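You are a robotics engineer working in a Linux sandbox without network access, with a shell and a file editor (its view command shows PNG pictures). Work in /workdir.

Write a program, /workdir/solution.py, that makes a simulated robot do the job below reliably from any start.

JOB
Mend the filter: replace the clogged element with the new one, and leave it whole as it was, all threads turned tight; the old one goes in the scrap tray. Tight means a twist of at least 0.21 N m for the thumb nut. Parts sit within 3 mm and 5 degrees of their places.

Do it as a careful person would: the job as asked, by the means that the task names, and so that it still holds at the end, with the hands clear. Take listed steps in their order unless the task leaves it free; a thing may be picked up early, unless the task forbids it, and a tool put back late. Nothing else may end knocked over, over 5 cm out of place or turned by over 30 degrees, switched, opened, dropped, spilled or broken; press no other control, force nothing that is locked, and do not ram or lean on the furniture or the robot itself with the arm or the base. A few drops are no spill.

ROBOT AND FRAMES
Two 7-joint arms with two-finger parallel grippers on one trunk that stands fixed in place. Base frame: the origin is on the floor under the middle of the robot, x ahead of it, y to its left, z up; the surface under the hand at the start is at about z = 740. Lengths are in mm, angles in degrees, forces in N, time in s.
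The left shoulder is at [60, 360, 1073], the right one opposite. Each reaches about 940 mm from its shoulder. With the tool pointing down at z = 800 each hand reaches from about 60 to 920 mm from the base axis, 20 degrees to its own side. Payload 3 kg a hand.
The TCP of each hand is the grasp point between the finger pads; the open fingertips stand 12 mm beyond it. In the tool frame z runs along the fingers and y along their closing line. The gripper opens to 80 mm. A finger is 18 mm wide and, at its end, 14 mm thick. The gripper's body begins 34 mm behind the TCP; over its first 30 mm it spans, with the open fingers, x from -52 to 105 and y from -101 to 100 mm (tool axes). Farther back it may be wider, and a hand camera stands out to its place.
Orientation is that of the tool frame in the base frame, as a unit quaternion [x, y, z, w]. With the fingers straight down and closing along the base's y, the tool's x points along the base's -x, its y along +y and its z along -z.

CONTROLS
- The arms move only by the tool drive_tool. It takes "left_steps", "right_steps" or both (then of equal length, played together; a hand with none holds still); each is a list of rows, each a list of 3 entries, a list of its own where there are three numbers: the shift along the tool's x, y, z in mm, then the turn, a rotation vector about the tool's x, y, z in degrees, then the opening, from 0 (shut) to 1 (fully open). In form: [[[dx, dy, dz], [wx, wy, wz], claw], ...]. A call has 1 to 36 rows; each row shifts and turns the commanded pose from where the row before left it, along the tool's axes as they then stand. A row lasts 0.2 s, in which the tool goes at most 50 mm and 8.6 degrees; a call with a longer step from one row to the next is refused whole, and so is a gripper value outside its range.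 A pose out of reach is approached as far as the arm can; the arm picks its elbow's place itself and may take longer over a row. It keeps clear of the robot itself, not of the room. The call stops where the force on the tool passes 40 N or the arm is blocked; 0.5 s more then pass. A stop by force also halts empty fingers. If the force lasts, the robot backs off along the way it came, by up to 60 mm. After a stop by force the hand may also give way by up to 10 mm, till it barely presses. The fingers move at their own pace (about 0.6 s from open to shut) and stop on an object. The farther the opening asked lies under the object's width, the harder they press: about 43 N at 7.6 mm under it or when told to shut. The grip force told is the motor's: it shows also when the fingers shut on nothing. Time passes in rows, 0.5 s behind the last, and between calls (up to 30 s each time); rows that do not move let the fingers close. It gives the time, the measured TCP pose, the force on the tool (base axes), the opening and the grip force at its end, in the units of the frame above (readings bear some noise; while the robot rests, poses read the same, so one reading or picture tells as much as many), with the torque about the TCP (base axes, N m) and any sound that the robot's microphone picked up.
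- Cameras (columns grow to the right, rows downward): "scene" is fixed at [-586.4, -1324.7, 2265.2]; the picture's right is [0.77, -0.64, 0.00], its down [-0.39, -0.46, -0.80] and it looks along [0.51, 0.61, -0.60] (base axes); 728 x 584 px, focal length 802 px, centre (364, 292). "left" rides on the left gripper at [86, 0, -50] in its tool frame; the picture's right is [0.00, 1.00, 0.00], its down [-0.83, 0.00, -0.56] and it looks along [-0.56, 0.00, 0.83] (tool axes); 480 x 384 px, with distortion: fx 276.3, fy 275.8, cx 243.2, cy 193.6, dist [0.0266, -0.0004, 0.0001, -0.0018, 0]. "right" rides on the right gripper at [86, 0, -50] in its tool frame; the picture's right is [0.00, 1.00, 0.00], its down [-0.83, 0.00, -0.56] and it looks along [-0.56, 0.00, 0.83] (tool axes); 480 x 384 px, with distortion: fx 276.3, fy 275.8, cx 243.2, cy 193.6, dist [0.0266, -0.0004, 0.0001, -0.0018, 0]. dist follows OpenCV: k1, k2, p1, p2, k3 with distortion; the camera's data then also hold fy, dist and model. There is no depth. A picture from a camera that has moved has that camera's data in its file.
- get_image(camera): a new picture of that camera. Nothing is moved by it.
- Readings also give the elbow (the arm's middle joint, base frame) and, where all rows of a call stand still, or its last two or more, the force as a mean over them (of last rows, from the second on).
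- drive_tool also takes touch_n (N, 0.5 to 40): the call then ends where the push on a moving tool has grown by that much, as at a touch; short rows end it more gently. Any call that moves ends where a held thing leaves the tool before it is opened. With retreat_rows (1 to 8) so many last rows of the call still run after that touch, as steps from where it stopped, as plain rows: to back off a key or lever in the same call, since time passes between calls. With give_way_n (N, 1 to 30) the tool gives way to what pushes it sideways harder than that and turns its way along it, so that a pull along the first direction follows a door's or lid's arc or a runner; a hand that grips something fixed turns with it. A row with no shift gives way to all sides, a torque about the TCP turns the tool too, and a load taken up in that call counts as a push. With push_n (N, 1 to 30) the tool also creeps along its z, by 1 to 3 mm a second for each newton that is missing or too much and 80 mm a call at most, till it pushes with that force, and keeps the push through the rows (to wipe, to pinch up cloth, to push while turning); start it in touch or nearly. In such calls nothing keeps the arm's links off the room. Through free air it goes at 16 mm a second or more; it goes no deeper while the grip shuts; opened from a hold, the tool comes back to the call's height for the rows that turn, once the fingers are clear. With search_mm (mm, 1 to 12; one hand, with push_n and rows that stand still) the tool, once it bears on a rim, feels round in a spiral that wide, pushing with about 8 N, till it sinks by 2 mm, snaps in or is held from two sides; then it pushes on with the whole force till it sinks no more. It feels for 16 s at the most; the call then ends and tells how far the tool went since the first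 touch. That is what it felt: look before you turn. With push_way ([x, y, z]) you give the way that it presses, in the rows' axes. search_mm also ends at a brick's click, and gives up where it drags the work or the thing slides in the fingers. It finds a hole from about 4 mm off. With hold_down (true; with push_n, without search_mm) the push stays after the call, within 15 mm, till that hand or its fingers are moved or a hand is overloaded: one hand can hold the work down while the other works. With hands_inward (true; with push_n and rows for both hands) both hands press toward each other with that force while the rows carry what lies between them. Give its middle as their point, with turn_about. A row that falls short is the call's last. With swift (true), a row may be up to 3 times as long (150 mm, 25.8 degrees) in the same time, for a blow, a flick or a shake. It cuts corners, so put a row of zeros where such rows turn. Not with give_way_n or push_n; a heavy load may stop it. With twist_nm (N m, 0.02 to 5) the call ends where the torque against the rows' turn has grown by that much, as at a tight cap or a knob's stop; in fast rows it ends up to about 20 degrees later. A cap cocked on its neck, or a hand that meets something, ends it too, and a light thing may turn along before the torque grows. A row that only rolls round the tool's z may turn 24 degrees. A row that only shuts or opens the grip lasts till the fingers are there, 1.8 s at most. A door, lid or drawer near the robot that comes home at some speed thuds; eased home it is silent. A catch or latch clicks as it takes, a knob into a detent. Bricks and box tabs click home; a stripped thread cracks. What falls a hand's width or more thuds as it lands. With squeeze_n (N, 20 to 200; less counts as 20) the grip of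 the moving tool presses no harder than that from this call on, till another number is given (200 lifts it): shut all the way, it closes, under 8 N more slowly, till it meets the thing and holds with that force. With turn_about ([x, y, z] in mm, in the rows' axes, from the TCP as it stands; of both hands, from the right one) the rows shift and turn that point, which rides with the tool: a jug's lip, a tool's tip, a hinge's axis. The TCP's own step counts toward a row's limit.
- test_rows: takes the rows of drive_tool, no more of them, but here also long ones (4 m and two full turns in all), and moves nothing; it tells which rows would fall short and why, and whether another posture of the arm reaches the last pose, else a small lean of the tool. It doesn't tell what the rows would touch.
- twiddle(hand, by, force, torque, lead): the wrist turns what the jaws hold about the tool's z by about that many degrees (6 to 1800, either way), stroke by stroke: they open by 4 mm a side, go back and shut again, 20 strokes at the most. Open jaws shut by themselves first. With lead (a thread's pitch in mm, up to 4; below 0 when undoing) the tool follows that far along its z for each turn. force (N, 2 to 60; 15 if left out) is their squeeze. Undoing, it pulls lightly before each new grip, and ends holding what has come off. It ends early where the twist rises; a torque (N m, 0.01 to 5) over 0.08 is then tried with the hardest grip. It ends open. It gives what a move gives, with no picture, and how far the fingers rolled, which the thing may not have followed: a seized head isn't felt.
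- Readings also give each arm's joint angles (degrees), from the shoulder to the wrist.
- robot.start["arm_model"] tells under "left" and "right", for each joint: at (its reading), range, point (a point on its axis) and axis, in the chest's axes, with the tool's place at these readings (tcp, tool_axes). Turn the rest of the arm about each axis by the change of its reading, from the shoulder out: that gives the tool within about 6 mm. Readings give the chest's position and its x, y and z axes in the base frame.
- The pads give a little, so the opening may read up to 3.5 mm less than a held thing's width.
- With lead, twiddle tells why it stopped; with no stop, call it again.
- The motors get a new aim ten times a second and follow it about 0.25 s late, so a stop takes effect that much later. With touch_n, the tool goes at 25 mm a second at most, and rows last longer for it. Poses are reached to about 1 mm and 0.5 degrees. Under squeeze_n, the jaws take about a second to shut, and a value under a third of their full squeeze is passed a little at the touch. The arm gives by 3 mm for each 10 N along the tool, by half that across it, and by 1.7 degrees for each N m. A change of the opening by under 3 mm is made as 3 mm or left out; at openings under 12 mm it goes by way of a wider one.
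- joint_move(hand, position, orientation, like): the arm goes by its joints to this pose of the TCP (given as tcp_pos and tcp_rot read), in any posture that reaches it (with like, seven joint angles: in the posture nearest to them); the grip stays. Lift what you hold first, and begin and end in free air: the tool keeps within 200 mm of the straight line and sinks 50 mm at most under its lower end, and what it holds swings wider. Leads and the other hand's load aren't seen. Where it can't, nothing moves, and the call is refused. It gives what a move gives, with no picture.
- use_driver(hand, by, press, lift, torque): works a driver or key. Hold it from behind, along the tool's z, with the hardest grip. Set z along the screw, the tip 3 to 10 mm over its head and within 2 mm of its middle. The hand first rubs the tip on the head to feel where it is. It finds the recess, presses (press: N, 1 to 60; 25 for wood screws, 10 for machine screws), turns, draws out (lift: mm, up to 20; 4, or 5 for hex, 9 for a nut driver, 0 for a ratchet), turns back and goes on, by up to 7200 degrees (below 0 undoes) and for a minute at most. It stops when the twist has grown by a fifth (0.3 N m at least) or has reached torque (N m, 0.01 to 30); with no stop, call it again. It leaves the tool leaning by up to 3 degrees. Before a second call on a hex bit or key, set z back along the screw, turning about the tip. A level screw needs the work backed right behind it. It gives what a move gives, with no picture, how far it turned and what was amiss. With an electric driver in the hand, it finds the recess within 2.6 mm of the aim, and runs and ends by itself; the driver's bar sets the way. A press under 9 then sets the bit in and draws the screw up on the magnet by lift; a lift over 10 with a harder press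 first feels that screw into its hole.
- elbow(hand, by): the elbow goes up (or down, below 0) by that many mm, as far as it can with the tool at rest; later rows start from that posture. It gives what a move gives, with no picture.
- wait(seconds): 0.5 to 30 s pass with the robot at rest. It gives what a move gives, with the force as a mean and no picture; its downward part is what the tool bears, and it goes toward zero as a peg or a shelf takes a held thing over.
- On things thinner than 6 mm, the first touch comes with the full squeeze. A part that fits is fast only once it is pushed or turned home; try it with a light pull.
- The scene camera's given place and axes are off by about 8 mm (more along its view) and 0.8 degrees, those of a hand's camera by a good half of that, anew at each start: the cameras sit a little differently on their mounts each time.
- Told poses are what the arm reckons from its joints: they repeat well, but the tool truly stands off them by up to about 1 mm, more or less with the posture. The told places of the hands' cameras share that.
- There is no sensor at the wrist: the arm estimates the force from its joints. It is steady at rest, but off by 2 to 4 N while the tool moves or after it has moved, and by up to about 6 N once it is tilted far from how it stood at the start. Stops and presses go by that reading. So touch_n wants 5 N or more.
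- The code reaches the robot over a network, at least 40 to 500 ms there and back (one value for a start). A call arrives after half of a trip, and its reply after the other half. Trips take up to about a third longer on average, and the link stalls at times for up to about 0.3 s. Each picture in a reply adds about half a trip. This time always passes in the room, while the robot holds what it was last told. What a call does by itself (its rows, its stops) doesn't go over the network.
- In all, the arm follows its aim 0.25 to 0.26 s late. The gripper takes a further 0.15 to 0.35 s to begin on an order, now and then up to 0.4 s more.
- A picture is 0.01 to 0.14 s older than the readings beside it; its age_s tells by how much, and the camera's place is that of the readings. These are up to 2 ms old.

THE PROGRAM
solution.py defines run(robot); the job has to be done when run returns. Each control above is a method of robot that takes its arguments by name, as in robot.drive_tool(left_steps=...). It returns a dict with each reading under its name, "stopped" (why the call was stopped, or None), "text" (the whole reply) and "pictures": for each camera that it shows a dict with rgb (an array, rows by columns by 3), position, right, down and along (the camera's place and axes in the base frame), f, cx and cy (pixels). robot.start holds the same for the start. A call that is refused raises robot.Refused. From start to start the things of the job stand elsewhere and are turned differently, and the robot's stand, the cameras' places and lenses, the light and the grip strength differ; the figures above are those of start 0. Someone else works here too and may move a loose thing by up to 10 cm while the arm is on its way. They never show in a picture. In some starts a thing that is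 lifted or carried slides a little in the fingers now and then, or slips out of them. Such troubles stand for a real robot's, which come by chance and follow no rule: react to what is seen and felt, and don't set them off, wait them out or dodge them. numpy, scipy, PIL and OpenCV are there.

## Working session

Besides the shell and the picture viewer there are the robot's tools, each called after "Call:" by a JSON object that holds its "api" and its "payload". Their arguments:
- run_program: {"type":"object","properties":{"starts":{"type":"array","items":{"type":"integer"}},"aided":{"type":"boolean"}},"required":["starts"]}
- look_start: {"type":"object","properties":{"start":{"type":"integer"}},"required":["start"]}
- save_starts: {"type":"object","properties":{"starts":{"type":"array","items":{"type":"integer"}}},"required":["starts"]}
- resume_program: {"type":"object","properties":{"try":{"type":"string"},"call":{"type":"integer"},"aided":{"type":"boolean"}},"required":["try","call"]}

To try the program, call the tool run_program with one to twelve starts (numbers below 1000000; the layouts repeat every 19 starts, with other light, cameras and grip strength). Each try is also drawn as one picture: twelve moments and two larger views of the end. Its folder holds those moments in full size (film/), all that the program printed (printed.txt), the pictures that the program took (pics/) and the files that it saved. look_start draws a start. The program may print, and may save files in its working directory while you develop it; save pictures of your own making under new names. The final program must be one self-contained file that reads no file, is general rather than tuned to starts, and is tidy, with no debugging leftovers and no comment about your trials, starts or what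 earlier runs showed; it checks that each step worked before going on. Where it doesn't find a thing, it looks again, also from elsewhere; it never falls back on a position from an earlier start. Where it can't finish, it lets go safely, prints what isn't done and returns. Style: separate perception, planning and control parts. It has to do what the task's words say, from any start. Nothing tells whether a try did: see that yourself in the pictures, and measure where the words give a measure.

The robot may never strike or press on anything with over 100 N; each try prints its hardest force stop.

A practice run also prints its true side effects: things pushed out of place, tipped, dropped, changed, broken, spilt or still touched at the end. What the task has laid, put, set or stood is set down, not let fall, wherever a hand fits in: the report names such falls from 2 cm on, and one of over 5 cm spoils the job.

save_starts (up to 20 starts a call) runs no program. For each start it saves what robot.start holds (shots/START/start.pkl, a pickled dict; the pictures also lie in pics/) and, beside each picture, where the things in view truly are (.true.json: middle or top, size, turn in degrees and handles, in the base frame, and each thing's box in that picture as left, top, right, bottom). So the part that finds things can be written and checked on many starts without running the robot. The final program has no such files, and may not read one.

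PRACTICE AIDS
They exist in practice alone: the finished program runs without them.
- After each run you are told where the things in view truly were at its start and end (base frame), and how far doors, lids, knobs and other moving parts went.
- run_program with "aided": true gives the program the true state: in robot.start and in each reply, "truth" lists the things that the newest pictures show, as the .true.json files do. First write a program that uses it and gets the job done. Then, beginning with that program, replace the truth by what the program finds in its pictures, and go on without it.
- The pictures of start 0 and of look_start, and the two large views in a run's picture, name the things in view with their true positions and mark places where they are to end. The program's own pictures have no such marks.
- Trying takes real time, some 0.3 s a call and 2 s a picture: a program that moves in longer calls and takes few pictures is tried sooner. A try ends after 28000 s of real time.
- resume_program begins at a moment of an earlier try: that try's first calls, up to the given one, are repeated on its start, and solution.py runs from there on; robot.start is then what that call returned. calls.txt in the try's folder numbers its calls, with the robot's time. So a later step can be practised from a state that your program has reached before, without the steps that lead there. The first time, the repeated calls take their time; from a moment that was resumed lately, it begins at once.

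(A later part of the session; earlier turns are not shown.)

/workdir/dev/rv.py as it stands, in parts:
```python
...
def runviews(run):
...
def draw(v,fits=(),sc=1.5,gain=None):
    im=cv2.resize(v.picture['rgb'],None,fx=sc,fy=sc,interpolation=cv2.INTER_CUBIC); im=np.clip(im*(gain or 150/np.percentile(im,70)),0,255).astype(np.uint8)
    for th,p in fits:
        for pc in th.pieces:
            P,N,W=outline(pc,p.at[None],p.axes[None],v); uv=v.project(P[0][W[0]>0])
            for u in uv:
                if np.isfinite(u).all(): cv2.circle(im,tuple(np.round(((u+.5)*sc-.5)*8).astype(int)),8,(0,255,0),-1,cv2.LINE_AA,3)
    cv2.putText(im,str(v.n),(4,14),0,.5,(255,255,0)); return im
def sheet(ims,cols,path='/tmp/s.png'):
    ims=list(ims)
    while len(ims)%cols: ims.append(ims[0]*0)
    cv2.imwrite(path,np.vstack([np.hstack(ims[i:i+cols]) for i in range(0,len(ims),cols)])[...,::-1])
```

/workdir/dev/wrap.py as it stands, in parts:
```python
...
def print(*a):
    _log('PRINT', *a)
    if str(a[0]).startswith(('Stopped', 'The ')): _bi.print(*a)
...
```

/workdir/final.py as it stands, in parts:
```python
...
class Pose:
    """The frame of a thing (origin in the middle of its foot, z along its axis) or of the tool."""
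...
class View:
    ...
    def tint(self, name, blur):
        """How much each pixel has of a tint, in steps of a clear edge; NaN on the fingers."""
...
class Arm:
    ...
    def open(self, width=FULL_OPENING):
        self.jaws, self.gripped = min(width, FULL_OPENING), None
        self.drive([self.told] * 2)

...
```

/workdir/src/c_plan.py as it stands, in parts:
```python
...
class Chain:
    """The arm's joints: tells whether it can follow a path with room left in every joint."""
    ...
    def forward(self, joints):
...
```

Call:
{"api": "run_program", "payload": {"starts": [0,1,2,3,4,5,8,9,11,12,15,17], "aided": true}}

```text
start 0: the program ran to its end; ended at 441 s after 138 calls; force stops 0; side effects: none; picture: runs/015_start0/film.png
truly, at the start (base frame, mm): new element middle [500.0, -34.0, 785.0], turned -78.0 degrees; element retainer middle [410.0, 0.0, 877.0], turned -90.0 degrees; filter cover middle [410.0, 0.0, 850.0], turned -90.0 degrees; thumb nut middle [410.0, 0.0, 918.0], turned -90.0 degrees; clogged element middle [410.0, 0.0, 832.0], turned -90.0 degrees; scrap tray top [400.0, -160.0, 754.0], turned -90.0 degrees; leaflet middle [682.0, -10.0, 883.0], turned -94.0 degrees; scrap tray middle [400.0, -160.0, 767.0], turned -90.0 degrees
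truly, at the end (base frame, mm): new element middle [411.0, 0.0, 832.0], turned -82.0 degrees; element retainer middle [411.0, 0.0, 877.0], turned -147.0 degrees; filter cover middle [513.0, 149.0, 791.0], turned -29.0 degrees; thumb nut middle [418.0, 146.0, 758.0], turned -29.0 degrees; clogged element middle [416.0, -173.0, 789.0], turned -171.0 degrees; scrap tray top [400.0, -160.0, 754.0], turned -90.0 degrees; leaflet middle [686.0, -11.0, 883.0], turned -93.0 degrees; scrap tray middle [400.0, -160.0, 767.0], turned -90.0 degrees
Stopped: the hand can't get at the cover. Not done: cover on the filter, thumb nut on the filter, thumb nut tight.

start 1: the program ran to its end; ended at 702 s after 204 calls; force stops 3, the hardest at 50 N; side effects: none; picture: runs/015_start1/film.png
truly, at the start (base frame, mm): new element middle [344.0, 222.0, 785.0], turned -101.0 degrees; element retainer middle [410.0, 50.0, 877.0], turned -90.0 degrees; filter cover middle [410.0, 50.0, 850.0], turned -90.0 degrees; thumb nut middle [410.0, 50.0, 918.0], turned -90.0 degrees; clogged element middle [410.0, 50.0, 832.0], turned -90.0 degrees; scrap tray top [400.0, -110.0, 754.0], turned -90.0 degrees; leaflet middle [657.0, 59.0, 883.0], turned -103.0 degrees
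truly, at the end (base frame, mm): new element middle [411.0, 50.0, 832.0], turned -103.0 degrees; element retainer middle [410.0, 50.0, 877.0], turned -90.0 degrees; filter cover middle [410.0, 50.0, 850.0], turned -90.0 degrees; thumb nut middle [410.0, 50.0, 918.0], turned -149.0 degrees; clogged element middle [402.0, -107.0, 789.0], turned 172.0 degrees; scrap tray top [400.0, -110.0, 754.0], turned -90.0 degrees; leaflet middle [657.0, 59.0, 883.0], turned -103.0 degrees; scrap tray middle [400.0, -110.0, 767.0], turned -90.0 degrees
The filter is mended, and the clogged element is in the scrap tray.

start 2: the program ran to its end; ended at 587 s after 169 calls; force stops 0; side effects: none; picture: runs/015_start2/film.png
truly, at the start (base frame, mm): new element middle [600.0, 178.0, 785.0], turned 133.0 degrees; element retainer middle [560.0, 50.0, 877.0], turned -90.0 degrees; filter cover middle [560.0, 50.0, 850.0], turned -90.0 degrees; thumb nut middle [560.0, 50.0, 918.0], turned -90.0 degrees; clogged element middle [560.0, 50.0, 832.0], turned -90.0 degrees; scrap tray top [550.0, -110.0, 754.0], turned -90.0 degrees
truly, at the end (base frame, mm): new element middle [560.0, 50.0, 832.0], turned 135.0 degrees; element retainer middle [560.0, 50.0, 877.0], turned -75.0 degrees; filter cover middle [560.0, 50.0, 850.0], turned -90.0 degrees; thumb nut middle [560.0, 50.0, 918.0], turned -147.0 degrees; clogged element middle [554.0, -125.0, 789.0], turned 152.0 degrees; scrap tray top [550.0, -110.0, 754.0], turned -90.0 degrees; leaflet middle [809.0, 97.0, 883.0], turned -78.0 degrees; scrap tray middle [550.0, -110.0, 767.0], turned -90.0 degrees
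The filter is mended, and the clogged element is in the scrap tray.

start 3: the program ran to its end; ended at 463 s after 158 calls; force stops 0; side effects: none; picture: runs/015_start3/film.png
truly, at the start (base frame, mm): new element middle [431.0, 149.0, 785.0], turned -147.0 degrees; element retainer middle [460.0, 0.0, 877.0], turned -90.0 degrees; filter cover middle [460.0, 0.0, 850.0], turned -90.0 degrees; thumb nut middle [460.0, 0.0, 918.0], turned -90.0 degrees; clogged element middle [460.0, 0.0, 832.0], turned -90.0 degrees; scrap tray top [450.0, -160.0, 754.0], turned -90.0 degrees; leaflet middle [719.0, 111.0, 883.0], turned -90.0 degrees; scrap tray middle [450.0, -160.0, 767.0], turned -90.0 degrees
truly, at the end (base frame, mm): new element middle [459.0, 0.0, 832.0], turned -145.0 degrees; element retainer middle [460.0, 0.0, 877.0], turned -101.0 degrees; filter cover middle [460.0, 1.0, 850.0], turned -146.0 degrees; thumb nut middle [301.0, -135.0, 758.0], turned -46.0 degrees; clogged element middle [452.0, -163.0, 789.0], turned -100.0 degrees; scrap tray top [450.0, -162.0, 754.0], turned -89.0 degrees; scrap tray middle [450.0, -162.0, 767.0], turned -89.0 degrees; leaflet middle [719.0, 111.0, 883.0], turned -90.0 degrees
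Stopped: there is no room to set the thumb nut down. Not done: thumb nut on the filter, thumb nut tight.

start 4: the program ran to its end; ended at 613 s after 163 calls; force stops 0; side effects: none; picture: runs/015_start4/film.png
truly, at the start (base frame, mm): new element middle [475.0, 284.0, 785.0], turned -59.0 degrees; element retainer middle [460.0, 100.0, 877.0], turned -90.0 degrees; filter cover middle [460.0, 100.0, 850.0], turned -90.0 degrees; thumb nut middle [460.0, 100.0, 918.0], turned -90.0 degrees; clogged element middle [460.0, 100.0, 832.0], turned -90.0 degrees; scrap tray top [450.0, -60.0, 754.0], turned -90.0 degrees; leaflet middle [692.0, 167.0, 883.0], turned -73.0 degrees; scrap tray middle [450.0, -60.0, 767.0], turned -90.0 degrees
truly, at the end (base frame, mm): new element middle [460.0, 101.0, 832.0], turned -46.0 degrees; element retainer middle [461.0, 100.0, 877.0], turned -114.0 degrees; filter cover middle [461.0, 100.0, 850.0], turned -90.0 degrees; thumb nut middle [460.0, 100.0, 918.0], turned 179.0 degrees; clogged element middle [449.0, -63.0, 789.0], turned -90.0 degrees; scrap tray top [450.0, -60.0, 754.0], turned -90.0 degrees; leaflet middle [692.0, 167.0, 883.0], turned -73.0 degrees; scrap tray middle [450.0, -60.0, 767.0], turned -90.0 degrees
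The filter is mended, and the clogged element is in the scrap tray.

start 5: the program ran to its end; ended at 616 s after 167 calls; force stops 0; side effects: none; picture: runs/015_start5/film.png
truly, at the start (base frame, mm): new element middle [330.0, -128.0, 785.0], turned -5.0 degrees; element retainer middle [460.0, -100.0, 877.0], turned -90.0 degrees; filter cover middle [460.0, -100.0, 850.0], turned -90.0 degrees; thumb nut middle [460.0, -100.0, 918.0], turned -90.0 degrees; clogged element middle [460.0, -100.0, 832.0], turned -90.0 degrees; scrap tray top [450.0, -260.0, 754.0], turned -90.0 degrees; leaflet middle [672.0, -50.0, 883.0], turned -88.0 degrees; scrap tray middle [450.0, -260.0, 767.0], turned -90.0 degrees
truly, at the end (base frame, mm): new element middle [460.0, -100.0, 832.0], turned -88.0 degrees; element retainer middle [459.0, -100.0, 877.0], turned -154.0 degrees; filter cover middle [460.0, -100.0, 850.0], turned -103.0 degrees; thumb nut middle [460.0, -100.0, 918.0], turned -143.0 degrees; clogged element middle [459.0, -262.0, 789.0], turned -151.0 degrees; scrap tray top [450.0, -260.0, 754.0], turned -90.0 degrees; leaflet middle [672.0, -50.0, 883.0], turned -88.0 degrees; scrap tray middle [450.0, -260.0, 767.0], turned -90.0 degrees
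The filter is mended, and the clogged element is in the scrap tray.

start 8: the program ran to its end; ended at 492 s after 154 calls; force stops 0; side effects: none; picture: runs/015_start8/film.png
truly, at the start (base frame, mm): new element middle [740.0, 142.0, 785.0], turned 110.0 degrees; element retainer middle [710.0, 0.0, 877.0], turned -90.0 degrees; filter cover middle [710.0, 0.0, 850.0], turned -90.0 degrees; thumb nut middle [710.0, 0.0, 918.0], turned -90.0 degrees; clogged element middle [710.0, 0.0, 832.0], turned -90.0 degrees; scrap tray top [700.0, -160.0, 754.0], turned -90.0 degrees
truly, at the end (base frame, mm): new element middle [711.0, 226.0, 777.0], turned -44.0 degrees; element retainer middle [670.0, 401.0, 760.0], turned -169.0 degrees; filter cover middle [671.0, 280.0, 810.0], turned -95.0 degrees; thumb nut middle [652.0, 176.0, 758.0], turned -121.0 degrees; clogged element middle [704.0, -163.0, 789.0], turned -142.0 degrees; scrap tray top [700.0, -160.0, 754.0], turned -90.0 degrees
Stopped: the new element is lost. Not done: new element on the filter, retainer on the filter, cover on the filter, thumb nut on the filter, thumb nut tight.

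start 9: the program ran to its end; ended at 575 s after 153 calls; force stops 0; side effects: none; picture: runs/015_start9/film.png
truly, at the start (base frame, mm): new element middle [439.0, 105.0, 785.0], turned 144.0 degrees; element retainer middle [460.0, -50.0, 877.0], turned -90.0 degrees; filter cover middle [460.0, -50.0, 850.0], turned -90.0 degrees; thumb nut middle [460.0, -50.0, 918.0], turned -90.0 degrees; clogged element middle [460.0, -50.0, 832.0], turned -90.0 degrees; scrap tray top [450.0, -210.0, 754.0], turned -90.0 degrees; leaflet middle [687.0, 76.0, 883.0], turned -85.0 degrees
truly, at the end (base frame, mm): new element middle [461.0, -50.0, 832.0], turned 146.0 degrees; element retainer middle [460.0, -49.0, 877.0], turned -104.0 degrees; filter cover middle [459.0, -49.0, 850.0], turned -76.0 degrees; thumb nut middle [460.0, -50.0, 918.0], turned 167.0 degrees; clogged element middle [451.0, -212.0, 789.0], turned -128.0 degrees; scrap tray top [450.0, -210.0, 754.0], turned -90.0 degrees; leaflet middle [687.0, 76.0, 883.0], turned -85.0 degrees; scrap tray middle [450.0, -210.0, 767.0], turned -90.0 degrees
The filter is mended, and the clogged element is in the scrap tray.

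start 11: the program ran to its end; ended at 484 s after 173 calls; force stops 0; side effects: none; picture: runs/015_start11/film.png
truly, at the start (base frame, mm): new element middle [400.0, 169.0, 785.0], turned 89.0 degrees; element retainer middle [410.0, 50.0, 877.0], turned -90.0 degrees; filter cover middle [410.0, 50.0, 850.0], turned -90.0 degrees; thumb nut middle [410.0, 50.0, 918.0], turned -90.0 degrees; clogged element middle [410.0, 50.0, 832.0], turned -90.0 degrees; scrap tray top [400.0, -110.0, 754.0], turned -90.0 degrees; leaflet middle [670.0, 103.0, 883.0], turned -106.0 degrees; scrap tray middle [400.0, -110.0, 767.0], turned -90.0 degrees
truly, at the end (base frame, mm): new element middle [409.0, 50.0, 832.0], turned 90.0 degrees; element retainer middle [409.0, 50.0, 877.0], turned -4.0 degrees; filter cover middle [476.0, 173.0, 791.0], turned -30.0 degrees; thumb nut middle [531.0, 130.0, 758.0], turned 100.0 degrees; clogged element middle [394.0, -113.0, 789.0], turned -83.0 degrees; scrap tray top [400.0, -110.0, 754.0], turned -90.0 degrees; scrap tray middle [400.0, -110.0, 767.0], turned -90.0 degrees; leaflet middle [672.0, 104.0, 883.0], turned -105.0 degrees
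Stopped: the hand can't get at the cover. Not done: cover on the filter, thumb nut on the filter, thumb nut tight.

start 12: the program ran to its end; ended at 625 s after 156 calls; force stops 0; side effects: none; picture: runs/015_start12/film.png
truly, at the start (base frame, mm): new element middle [785.0, 174.0, 785.0], turned 121.0 degrees; element retainer middle [760.0, 50.0, 877.0], turned -90.0 degrees; filter cover middle [760.0, 50.0, 850.0], turned -90.0 degrees; thumb nut middle [760.0, 50.0, 918.0], turned -90.0 degrees; clogged element middle [760.0, 50.0, 832.0], turned -90.0 degrees; scrap tray top [750.0, -110.0, 754.0], turned -90.0 degrees; scrap tray middle [750.0, -110.0, 767.0], turned -90.0 degrees
truly, at the end (base frame, mm): new element middle [761.0, 51.0, 832.0], turned 125.0 degrees; element retainer middle [760.0, 51.0, 877.0], turned -158.0 degrees; filter cover middle [760.0, 50.0, 850.0], turned -89.0 degrees; thumb nut middle [760.0, 50.0, 918.0], turned 68.0 degrees; clogged element middle [751.0, -108.0, 789.0], turned -142.0 degrees; scrap tray top [750.0, -110.0, 754.0], turned -90.0 degrees; scrap tray middle [750.0, -110.0, 767.0], turned -90.0 degrees; leaflet middle [1048.0, 62.0, 883.0], turned -106.0 degrees
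The filter is mended, and the clogged element is in the scrap tray.

start 15: the program ran to its end; ended at 723 s after 216 calls; force stops 0; side effects: none; picture: runs/015_start15/film.png
truly, at the start (base frame, mm): new element middle [383.0, 134.0, 785.0], turned -13.0 degrees; element retainer middle [410.0, -50.0, 877.0], turned -90.0 degrees; filter cover middle [410.0, -50.0, 850.0], turned -90.0 degrees; thumb nut middle [410.0, -50.0, 918.0], turned -90.0 degrees; clogged element middle [410.0, -50.0, 832.0], turned -90.0 degrees; scrap tray top [400.0, -210.0, 754.0], turned -90.0 degrees; scrap tray middle [400.0, -210.0, 767.0], turned -90.0 degrees; leaflet middle [709.0, -5.0, 883.0], turned -78.0 degrees
truly, at the end (base frame, mm): new element middle [410.0, -50.0, 832.0], turned -18.0 degrees; element retainer middle [410.0, -50.0, 877.0], turned -119.0 degrees; filter cover middle [410.0, -50.0, 850.0], turned -89.0 degrees; thumb nut middle [410.0, -50.0, 918.0], turned -115.0 degrees; clogged element middle [402.0, -208.0, 789.0], turned 17.0 degrees; scrap tray top [400.0, -210.0, 754.0], turned -90.0 degrees; scrap tray middle [400.0, -210.0, 767.0], turned -90.0 degrees; leaflet middle [717.0, -5.0, 883.0], turned -80.0 degrees
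The filter is mended, and the clogged element is in the scrap tray.

start 17: the program ran to its end; ended at 669 s after 183 calls; force stops 0; side effects: none; picture: runs/015_start17/film.png
truly, at the start (base frame, mm): new element middle [493.0, 60.0, 785.0], turned -98.0 degrees; element retainer middle [510.0, -50.0, 877.0], turned -90.0 degrees; filter cover middle [510.0, -50.0, 850.0], turned -90.0 degrees; thumb nut middle [510.0, -50.0, 918.0], turned -90.0 degrees; clogged element middle [510.0, -50.0, 832.0], turned -90.0 degrees; scrap tray top [500.0, -210.0, 754.0], turned -90.0 degrees; leaflet middle [713.0, -42.0, 883.0], turned -82.0 degrees; scrap tray middle [500.0, -210.0, 767.0], turned -90.0 degrees
truly, at the end (base frame, mm): new element middle [509.0, -49.0, 832.0], turned -85.0 degrees; element retainer middle [509.0, -50.0, 877.0], turned -157.0 degrees; filter cover middle [511.0, -50.0, 850.0], turned -90.0 degrees; thumb nut middle [510.0, -50.0, 918.0], turned -158.0 degrees; clogged element middle [503.0, -212.0, 789.0], turned -128.0 degrees; scrap tray top [500.0, -210.0, 754.0], turned -90.0 degrees; leaflet middle [713.0, -42.0, 883.0], turned -82.0 degrees; scrap tray middle [500.0, -210.0, 767.0], turned -90.0 degrees
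The filter is mended, and the clogged element is in the scrap tray.
```

```bash
cd /workdir; cat > brief.sh <<'EOF'
#!/bin/bash
# brief.sh RUN : the eventful lines of each log
for d in runs/$1*; do echo "== $d"; grep -E "^PRINT|Traceback|blocked|force on the tool passed|overload|joint_|  mount|inhand.*d \[[^]]*[1-9]|False" $d/log.txt | sed -E 's/ e \[[^]]*\]//; s/\{.name.: [^,]*,//; s/.size.: [^]]*\], //; s/, .foot_top.*//' | cut -c1-${2:-170}; done
EOF
chmod +x brief.sh; ./brief.sh 015
```

```text
== runs/015_start0
  mount 9 [ 5.1 -1.8 -2.4] [410.    0.8 910.5] 0.10 first [412.1  -8.9 910.3]
  believe leaflet False [(0.35, 62), (0.28, 63), (0.26, 63)] None
  believe leaflet False [(0.29, 63), (0.25, 61), (0.22, 63)]  'centre': [682.0, -10.0, 883.0], 'yaw': -94.0, 'tilt': 0
  believe leaflet False [(0.36, 62), (0.33, 62), (0.13, 62)]  'centre': [682.0, -10.0, 883.0], 'yaw': -94.0, 'tilt': 0
  believe leaflet False [(0.31, 63), (0.28, 63), (0.09, 63)] None
  inhand retainer d [4.1 0.7 3.9] tilt 0.0->-7.0 0.51 ERR [-1.6  1.3 -0.1] tilt 1
  inhand clogged element d [-3.6 -0.7  3.2] tilt 45.1->45.1 0.91 ERR [-0.3  0.7 -4.6] tilt 0
  inhand new element d [-3.5 -0.1  4.4] tilt 45.3->45.1 0.85 ERR [-0.6 -0.1 -5.2] tilt 0
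PRINT cover: it slipped out of the fingers
PRINT Stopped: the hand can't get at the cover. Not done: cover on the filter, thumb nut on the filter, thumb nut tight.
== runs/015_start1
  mount 9 [-1.7  3.9 -3.9] [410.5  50.9 910.2] 0.09 first [408.6  50.8 905.4]
  #30 t78.9 twidd 0 {'by': -1800, 'force': 30, 'lead': -1.0} [409.7  50.3 927.7] y-33 t1 F [-11.6   6.7  10. ] o 30.0 j [-48, -9, 91, 142, 14, 40, -2] the force on the to
  #32 t81.3 drive 3  [408.1  51.3 932.2] y-33 t1 F [2.8 0.4 1.5] o 29.8 j [-43, -9, 85, 142, 14, 40, -2] stopped in row 3 the force on the tool passed its limit at 50 N (
PRINT thumb nut: the hand didn't get through: stopped in row 3 (left hand): the force on the tool passed its limit at 50 N (the readings are from after the stop); the com
  #33 t82.5 drive 3  [407.5  52.  934.2] y-33 t1 F [ 1.4  0.5 -1.1] o 29.5 j [-41, -9, 83, 142, 14, 41, -2] stopped in row 3 the force on the tool passed its limit at 40 
PRINT thumb nut: the hand didn't get through: stopped in row 3 (left hand): the force on the tool passed its limit at 40 N (the readings are from after the stop); the com
PRINT thumb nut: it slipped out of the fingers
  believe thumb nut False [(-0.0, 0)]  'centre': [410.0, 50.0, 919.0], 'yaw': -138.0, 'tilt': 0
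PRINT thumb nut: it isn't where it should be
  inhand thumb nut d [ 24.4  -0.  -19.3] tilt -0.1->-30.8 0.57 ERR [-17.1 -11.3  17.5] tilt 0
  believe thumb nut False [(0.09, 0)]  'centre': [510.0, 223.0, 758.0], 'yaw': -101.0, 'tilt': 0
PRINT thumb nut: it isn't where it should be
  inhand clogged element d [-5.2  0.8 -3.4] tilt 45.1->52.1 0.96 ERR [ 0.8 -2.4 -1.7] tilt 1
PRINT The filter is mended, and the clogged element is in the scrap tray.
== runs/015_start11
  mount 9 [-0.3  0.8 -0.1] [409.8  49.7 910.7] 0.09 first [410.   47.5 909.5]
  believe leaflet False [(0.16, 64), (0.13, 64), (0.1, 61)] None
  believe leaflet False [(0.12, 63), (0.09, 64), (0.07, 63)]  'centre': [670.0, 103.0, 883.0], 'yaw': -106.0, 'tilt': 0
  believe leaflet False [(0.14, 65), (0.13, 62), (0.11, 67)]  'centre': [670.0, 103.0, 883.0], 'yaw': -106.0, 'tilt': 0
  believe leaflet False [(0.16, 64), (0.15, 63), (0.09, 62)] None
PRINT retainer: it slipped out of the fingers
PRINT clogged element: it slipped out of the fingers
  inhand clogged element d [-7.  -0.1 -3.5] tilt 45.0->52.2 0.94 ERR [ 3.7 -0.3 -1.8] tilt 0
PRINT cover: it slipped out of the fingers
  believe cover False [(0.37, 91), (0.37, 91), (0.36, 90), (0.26, 59)]  'centre': [476.0, 173.0, 791.0], 'yaw': -30.0, 'tilt': 90
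  believe cover False [(0.23, 91), (0.2, 115), (0.2, 0), (0.18, 91)]  'centre': [476.0, 173.0, 791.0], 'yaw': -30.0, 'tilt': 90
  believe cover False [(0.39, 91), (0.39, 91), (0.39, 91), (0.27, 59)]  'centre': [476.0, 173.0, 791.0], 'yaw': -30.0, 'tilt': 90
PRINT Stopped: the hand can't get at the cover. Not done: cover on the filter, thumb nut on the filter, thumb nut tight.
== runs/015_start12
  mount 6 [-5.  -4.4 -0.5] [760.2  50.8 911.1] 0.05 first [766.9  55.6 912.9]
  inhand thumb nut d [0.7 0.  2. ] tilt 0.0->4.6 0.49 ERR [ 0.1 -2.2  1.7] tilt 1
PRINT clogged element: the tray doesn't stay in its place
PRINT The filter is mended, and the clogged element is in the scrap tray.
== runs/015_start15
  mount 9 [ 2.8 -2.1 -8.7] [409.6 -50.2 910.6] 0.07 first [413.5 -52.9 902. ]
  believe leaflet False [(0.28, 63), (0.24, 62), (0.08, 64)] None
  believe leaflet False [(0.28, 63), (0.24, 63), (0.21, 63)]  'centre': [709.0, -5.0, 883.0], 'yaw': -78.0, 'tilt': 0
  believe leaflet False [(0.29, 63), (0.27, 63), (0.19, 63)]  'centre': [709.0, -5.0, 883.0], 'yaw': -78.0, 'tilt': 0
  believe leaflet False [(0.21, 63), (0.18, 63), (0.12, 62)] None
PRINT clogged element: the tray doesn't stay in its place
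PRINT clogged element: the tray doesn't stay in its place
PRINT clogged element: it slipped out of the fingers
  believe new element False [(0.06, 0)]  'centre': [340.0, 78.0, 785.0], 'yaw': -14.0, 'tilt': 0
PRINT new element: it isn't where it should be
PRINT The filter is mended, and the clogged element is in the scrap tray.
== runs/015_start17
  mount 9 [-0.8 -1.7  1.8] [509.6 -49.2 910.7] 0.05 first [510.6 -49.6 913.4]
  believe scrap tray False [(0.38, 0), (0.26, 0), (0.21, 0)]  'centre': [500.0, -210.0, 767.0], 'yaw': -90.0, 'tilt': 0
PRINT new element: the hand didn't get through: fell short
PRINT thumb nut: it slipped out of the fingers
PRINT The filter is mended, and the clogged element is in the scrap tray.
== runs/015_start2
  mount 9 [-3.3 -4.   5.1] [560.4  50.  910.6] 0.12 first [562.7  52.2 914.8]
  believe scrap tray False [(0.27, 0), (0.24, 0), (0.07, 0)]  'centre': [550.0, -110.0, 767.0], 'yaw': -90.0, 'tilt': 0
  inhand clogged element d [-1.8  0.1  4.6] tilt 45.1->45.1 0.92 ERR [ 0.4 -0.3 -3.5] tilt 0
PRINT The filter is mended, and the clogged element is in the scrap tray.
== runs/015_start3
  mount 9 [-2.3 -0.3 -0.8] [459.9   0.3 911. ] 0.07 first [459.7   3.9 908.6]
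  believe scrap tray False [(0.25, 0), (0.21, 0), (0.14, 0)]  'centre': [450.0, -160.0, 767.0], 'yaw': -90.0, 'tilt': 0
  inhand clogged element d [-3.2  0.4  4.2] tilt 44.8->44.7 0.97 ERR [ 0.2 -0.1 -2.7] tilt 0
  inhand thumb nut d [ 23.7   0.  -15.6] tilt -0.2->-30.4 0.70 ERR [-18.4   8.1  15. ] tilt 0
PRINT thumb nut: its thread hasn't caught
PRINT thumb nut: its thread hasn't caught
PRINT Stopped: there is no room to set the thumb nut down. Not done: thumb nut on the filter, thumb nut tight.
== runs/015_start4
  mount 9 [ 6.2 -4.9  9.6] [460.9 100.2 910.4] 0.21 first [463.5  93.2 919. ]
  inhand thumb nut d [-5.9  0.2 11.6] tilt -0.0->4.9 0.55 ERR [ 3.  -4.2 -3.5] tilt 1
  believe scrap tray False [(0.32, 0), (0.23, 0), (0.21, 0)]  'centre': [450.0, -60.0, 767.0], 'yaw': -90.0, 'tilt': 0
PRINT new element: the hand didn't get through: fell short
PRINT The filter is mended, and the clogged element is in the scrap tray.
== runs/015_start5
  mount 9 [-0.5 -3.9  2.9] [ 460.  -100.6  911.1] 0.11 first [ 462.8 -103.   918.1]
PRINT cover: it slipped out of the fingers
  inhand clogged element d [-5.9  0.4 -0.9] tilt 45.2->52.3 0.91 ERR [-3.6 -1.8 -2.4] tilt 1
  believe new element False [(0.03, 0)]  'centre': [310.0, -178.0, 785.0], 'yaw': -6.0, 'tilt': 0
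PRINT new element: it isn't where it should be
PRINT The filter is mended, and the clogged element is in the scrap tray.
== runs/015_start8
  mount 9 [ 1.1 -0.1 -1. ] [710.5   0.2 911.4] 0.08 first [712.5  -2.5 912.3]
PRINT thumb nut: it slipped out of the fingers
PRINT new element: it slipped out of the fingers
  believe new element False [(0.15, 93), (0.13, 152), (0.13, 12), (0.13, 0)]  'centre': [711.0, 226.0, 777.0], 'yaw': -44.0, 'tilt': 90
  believe new element False [(0.78, 180), (0.78, 180), (0.78, 0), (0.4, 163)]  'centre': [711.0, 226.0, 777.0], 'yaw': -44.0, 'tilt': 90
  believe new element False [(0.08, 84), (0.08, 90), (0.07, 0), (0.06, 0)]  'centre': [711.0, 226.0, 777.0], 'yaw': -44.0, 'tilt': 90
  believe new element False [(0.37, 90), (0.37, 90), (0.32, 90), (0.27, 109)]  'centre': [711.0, 226.0, 777.0], 'yaw': -44.0, 'tilt': 90
  believe new element False [(0.14, 79), (0.13, 101), (0.13, 79), (0.13, 90)]  'centre': [711.0, 226.0, 777.0], 'yaw': -44.0, 'tilt': 90
PRINT Stopped: the new element is lost. Not done: new element on the filter, retainer on the filter, cover on the filter, thumb nut on the filter, thumb nut tight.
== runs/015_start9
  mount 9 [ 3.7 -0.5 -3. ] [459.3 -49.7 910.2] 0.07 first [460.3 -55.  907.5]
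  believe scrap tray False [(0.32, 0), (0.27, 0), (0.26, 0)]  'centre': [450.0, -210.0, 767.0], 'yaw': -90.0, 'tilt': 0
PRINT The filter is mended, and the clogged element is in the scrap tray.
```

```bash
cd /workdir; cat > dev/t_ik.py <<'EOF'
exec(open('dev/rv.py').read())
np.set_printoptions(precision=0,suppress=True,linewidth=170)
def load(run):
    R=pickle.load(open(glob.glob(f'runs/{run}')[0]+'/rec.pkl','rb')); st=R['start']
    ch=Chain(st['arm_model']['left'],Pose(np.array(st['chest position']),np.array(st['chest axes']).T))
    C=[c for c in R['calls'] if c['side']=='left']; out=[]
    for a,b in zip(C,C[1:]):
        if b['control']=='drive_tool' and set(b['kw'])=={'left_steps'} and len(b['kw']['left_steps'])>3:
            p=Pose(a['at'],a['axes']); P=[]
            for d,w,c in b['kw']['left_steps']:
                p=p@Pose(np.array(d),Rotation.from_rotvec(np.radians(w)).as_matrix()); P.append(p)
            out.append((b['n'],a['q'],P,b['q']))
    return ch,out
def sim(ch,q,P,W=np.ones(7),lam=1e-3):
    for p in P:
        for _ in range(4):
            tool,points,axes=ch.forward(q); miss=np.r_[(p.at-tool.at)/300,Rotation.from_matrix(p.axes@tool.axes.T).as_rotvec()]
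            J=np.vstack([np.cross(axes,tool.at-points).T/300,axes.T]); q=q+np.degrees(W*(J.T@np.linalg.solve((J*W)@J.T+lam*np.eye(6),miss)))
    return q
if __name__=='__main__':
  E=[]
  for d in sorted(glob.glob('runs/015*')):
    ch,out=load(d[5:])
    for n,q0,P,q1 in out:
        q=sim(ch,q0,P); e=np.abs(q-q1).max(); E.append(e)
        if e>15: print(d[9:],n,len(P),q0,q1,q)
  print(len(E),np.percentile(E,[50,75,90,97]))
EOF
python dev/t_ik.py; grep -h -B3 -A1 "fell short" runs/015*/log.txt | cut -c1-200; grep -c joint runs/015*/log.txt
```

```text
start11 146 11 [ 12.   4.   1. 140.  -0.  35. -45.] [ 12.  -7.   1. 135.   0.  52. -45.] [ 24. -14.  17. 134.   4.  59. -21.]
start15 111 20 [ 15.   9.  -9. 149.  63.  54.  28.] [ 21.  -6.  -2. 140.  48.  68.  48.] [41. 49. 11. 76. 29. 83. 47.]
start17 141 10 [ 27.  15.   1. 148.  -1.  17.  -3.] [ 31.   8.   7. 129.  -1.  43.   4.] [ 35.  17.   8. 112.  -3.  51.   8.]
481 [1. 1. 2. 3.]
  #93 t345.0 drive 3 {'push_n': 8, 'search_mm': 5} [504.7 -49.4 855.9] y174 t46 e [-6.2 -0.1 -9.7] F [ 6.9 -1.3 11.5] o 52.2 j [34, 25, 11, 123, -106, 31, -48]  the left tool went since the first touc
  #94 t346.9 drive 2  [505.  -49.1 855.9] y174 t46 e [0.3 0.3 0. ] F [ 0.  -0.3  0.3] o 66.3 j [34, 25, 11, 123, -105, 31, -48] 
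  #95 t348.3 drive 4  [501.9 -50.6 946.3] y174 t45 e [-2.9 -1.3 -4.4] F [ 0.  -0.6  0.4] o 66.3 j [32, 13, 13, 127, -89, 28, -64] 
PRINT new element: the hand didn't get through: fell short
  #96 t349.3 drive 2  [501.9 -50.8 946.2] y174 t45 e [ 0.  -0.2 -0.1] F [-0.4 -0.8  0. ] o 66.3 j [32, 13, 13, 127, -89, 28, -64] 
--
  #94 t336.9 drive 3 {'push_n': 8, 'search_mm': 5} [459.3 100.9 854.9] y-121 t45 e [-1.5  0.7 -9.3] F [-0.6 -7.2  5.5] o 51.9 j [24, 20, 22, 131, -60, 63, -30]  the left tool went since the first touc
  #95 t338.7 drive 2  [459.1 100.8 854.9] y-121 t45 e [-0.2 -0.1 -0. ] F [-1.4  1.7 -0.8] o 65.7 j [24, 20, 22, 131, -60, 63, -30] 
  #96 t340.1 drive 4  [460.5 106.  946.8] y-121 t45 e [ 1.2  5.1 -3.6] F [-1.4  1.5 -2.4] o 65.7 j [22, 7, 24, 133, -51, 68, -42] 
PRINT new element: the hand didn't get through: fell short
  #97 t341.1 drive 2  [460.4 106.  947. ] y-121 t45 e [-0.1  0.   0.2] F [-1.6  1.4 -2. ] o 65.7 j [22, 7, 24, 133, -51, 68, -42] 
runs/015_start0/log.txt:2
runs/015_start1/log.txt:4
runs/015_start11/log.txt:3
runs/015_start12/log.txt:2
runs/015_start15/log.txt:3
runs/015_start17/log.txt:2
runs/015_start2/log.txt:1
runs/015_start3/log.txt:2
runs/015_start4/log.txt:1
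runs/015_start5/log.txt:1
runs/015_start8/log.txt:2
runs/015_start9/log.txt:2
```

```bash
cd /workdir; sed -n '/#20 /,/#45 /p' runs/015_start1/log.txt | sed -E 's/ e \[[^]]*\]//' | cut -c1-330
```

```text
  #20 t27.9 drive 8  [419.   67.3 981.9] y148 t-0 F [-0.9  1.1 -1.1] o 80.0 j [34, -7, 5, 141, 1, 46, -174] 
  #21 look
  #22 t29.8 drive 4  [384.2  65.2 986.3] y149 t28 F [-2.2  1.3  0. ] o 80.0 j [29, -19, 14, 164, -9, 7, -160] 
  #23 look
  mount 9 [-1.7  3.9 -3.9] [410.5  50.9 910.2] 0.09 first [408.6  50.8 905.4]
  #24 t36.5 drive 28  [ 296.   204.4 1078.3] y8 t0 F [-0.7 -1.  -1.2] o 80.0 j [-14, -66, 38, 158, 35, 84, 7] 
  #25 look
  believe leaflet True [224.8  14.5 132.3] lean 62 0.48  [(0.48, 62), (0.35, 61), (0.17, 62)]
  believe scrap tray True [  -6.8 -162.2    0. ] lean 0 0.67  [(0.67, 0), (0.4, 0), (0.29, 0)]
  believe new element True [-64.1 171.5  -0. ] lean 0 0.88 ERR [2.5 0.4 0.2] tilt 0 [(0.88, 0), (0.37, 90), (0.33, 90), (0.32, 90)]
BRING thumb nut on the bench
APPROACH thumb nut
  #26 t44.0 drive 6  [410.1  50.1 995.6] y11 t-0 F [-2.7  1.9  0.3] o 60.0 j [-40, -39, 77, 137, 44, 62, 21] 
  #27 look
  believe thumb nut True [ -0.    0.1 160.3] lean 0 0.67 ERR [0.5 1.  0.5] tilt 0 [(0.67, 0), (0.67, 0)]
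  #28 t45.2 drive 1  [409.7  51.1 970.1] y11 t0 F [-2.7  1.9 -0.4] o 60.0 j [-42, -38, 81, 138, 45, 58, 20] 
  #29 t47.7 drive 9 {'touch_n': 10} [410.7  50.6 925.5] y12 t0 F [ 0.4 -0.4 -0.1] o 60.0 j [-49, -36, 91, 140, 48, 52, 19] 
  #30 t78.9 twidd 0 {'by': -1800, 'force': 30, 'lead': -1.0} [409.7  50.3 927.7] y-33 t1 F [-11.6   6.7  10. ] o 30.0 j [-48, -9, 91, 142, 14, 40, -2] the force on the tool passed its limit at 49 N (the readings are from after the stop) stops so far: 1, the hardest at 49 N fingers rolled: -298.0 strokes: 4
  #31 t80.0 drive 2  [409.7  50.3 927.7] y-33 t1 F [-12.    9.1  12.1] o 29.8 j [-49, -9, 91, 142, 14, 40, -2]  stops so far: 1, the hardest at 49 N
  #32 t81.3 drive 3  [408.1  51.3 932.2] y-33 t1 F [2.8 0.4 1.5] o 29.8 j [-43, -9, 85, 142, 14, 40, -2] stopped in row 3 the force on the tool passed its limit at 50 N (the readings are from after the stop) stops so far: 2, the hardest at 50 N
PRINT thumb nut: the hand didn't get through: stopped in row 3 (left hand): the force on the tool passed its limit at 50 N (the readings are from after the stop); the commanded pose is now the measured one
  #33 t82.5 drive 3  [407.5  52.  934.2] y-33 t1 F [ 1.4  0.5 -1.1] o 29.5 j [-41, -9, 83, 142, 14, 41, -2] stopped in row 3 the force on the tool passed its limit at 40 N (the readings are from after the stop) stops so far: 3, the hardest at 50 N
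PRINT thumb nut: the hand didn't get through: stopped in row 3 (left hand): the force on the tool passed its limit at 40 N (the readings are from after the stop); the commanded pose is now the measured one
  #34 t83.7 drive 3  [406.7  52.1 964.9] y-33 t1 F [-1.   0.2  0.4] o 14.0 j [-30, -16, 72, 141, 20, 47, -6] stopped in row 3 the held thing left the tool stops so far: 3, the hardest at 50 N
PRINT thumb nut: it slipped out of the fingers
PUT_ON_BENCH thumb nut
  #35 t86.9 drive 10  [490.7 210.  801.1] y-50 t0 F [-0.4  0.5  0.1] o 0.0 j [-25, 24, 38, 142, -40, 23, -2]  stops so far: 3, the hardest at 50 N
  #36 look
  inhand thumb nut d [0. 0. 0.] tilt 0.1->0.1 0.00 ERR [  80.6  160.1 -124.9] tilt 0
  #37 t88.1 drive 1  [490.8 210.1 785.7] y-50 t0 F [-1.1  0.4  0.6] o 0.0 j [-23, 26, 35, 142, -43, 22, 0]  stops so far: 3, the hardest at 50 N
  #38 t90.3 drive 7 {'touch_n': 7.0} [490.7 210.6 762.4] y-50 t0 F [-0.6  0.2  2.5] o 0.0 j [-19, 30, 30, 140, -48, 20, 4] stopped in row 7 TOUCH stops so far: 3, the hardest at 50 N
  #39 t91.8 drive 2  [490.7 210.6 762.4] y-50 t0 F [-0.9  0.1  2.7] o 14.0 j [-19, 30, 30, 140, -48, 20, 4]  stops so far: 3, the hardest at 50 N
  #40 t93.1 drive 3  [490.8 211.2 837.6] y-50 t0 F [-1.1  0.5 -1.4] o 14.0 j [-31, 17, 46, 144, -29, 26, -10]  stops so far: 3, the hardest at 50 N
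  #41 look
  believe thumb nut False [(-0.0, 0)] {'name': 'thumb nut', 'centre': [410.0, 50.0, 919.0], 'size': [32.0, 32.0, 16.0], 'yaw': -138.0, 'tilt': 0, 'foot_top_z': [911.0, 927.0]}
PRINT thumb nut: it isn't where it should be
  #42 t95.2 drive 2  [490.8 210.7 837.3] y-50 t0 F [-0.3  0.  -0.1] o 44.0 j [-31, 17, 46, 144, -30, 26, -10]  stops so far: 3, the hardest at 50 N
  #43 t97.5 drive 8  [490.8 211.2 950.5] y-50 t-0 F [-0.4 -1.1  1. ] o 44.0 j [-42, -10, 61, 144, 13, 42, -41]  stops so far: 3, the hardest at 50 N
SEARCH thumb nut
  #44 t99.0 drive 4  [ 491.   211.7 1109.6] y-50 t-0 F [-2.  -0.4 -0.7] o 44.0 j [-34, -27, 47, 131, 21, 69, -48]  stops so far: 3, the hardest at 50 N
  #45 t101.5 joint 0 {'position': [490.818359375, 211.06484375, 1110.0480224160988], 'orientation': [0.42340930363483553, 0.9059384915090025, -4.4805140803673885e-05, 9.586634333036706e-05], 'like': [19.083337437835386, 0.0, 0.0, np.float64(130.9), 0.0, np.float64(69.3), -31.016700830275948]} [ 491.   211.4 1109.5] y-50 t-0 F [-
```

```bash
cd /workdir; python - <<'EOF'
exec(open('dev/rv.py').read())
ims=[]
for s in (0,11,15,1):
    V,rod=runviews(f'015_start{s}'); K=sorted(V); print(s,K[:16],V[K[0]].white)
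    for n in (K[0],K[1],K[11]):
        v=V[n]; ims.append(draw(v,[],0.75)); 
    v=V[K[1]]; ims.append(cv2.resize(np.repeat(np.clip(np.nan_to_num(v.tint('cream',1.5))*50+40,0,255).astype(np.uint8)[...,None],3,2),None,fx=.75,fy=.75))
sheet(ims,4)
EOF
```

```text
0 [3, 5, 7, 9, 11, 13, 15, 17, 19, 21, 23, 25, 27, 31, 33, 35] [129. 122. 109.]
11 [3, 5, 7, 9, 11, 13, 15, 17, 19, 21, 23, 25, 27, 31, 33, 35] [141.  132.  128.5]
15 [3, 5, 7, 9, 11, 13, 15, 17, 19, 21, 23, 25, 27, 31, 33, 35] [146. 138. 127.]
1 [3, 5, 7, 9, 11, 13, 15, 17, 19, 21, 30, 35, 37, 43, 48, 50] [125.  126.5 123. ]
```

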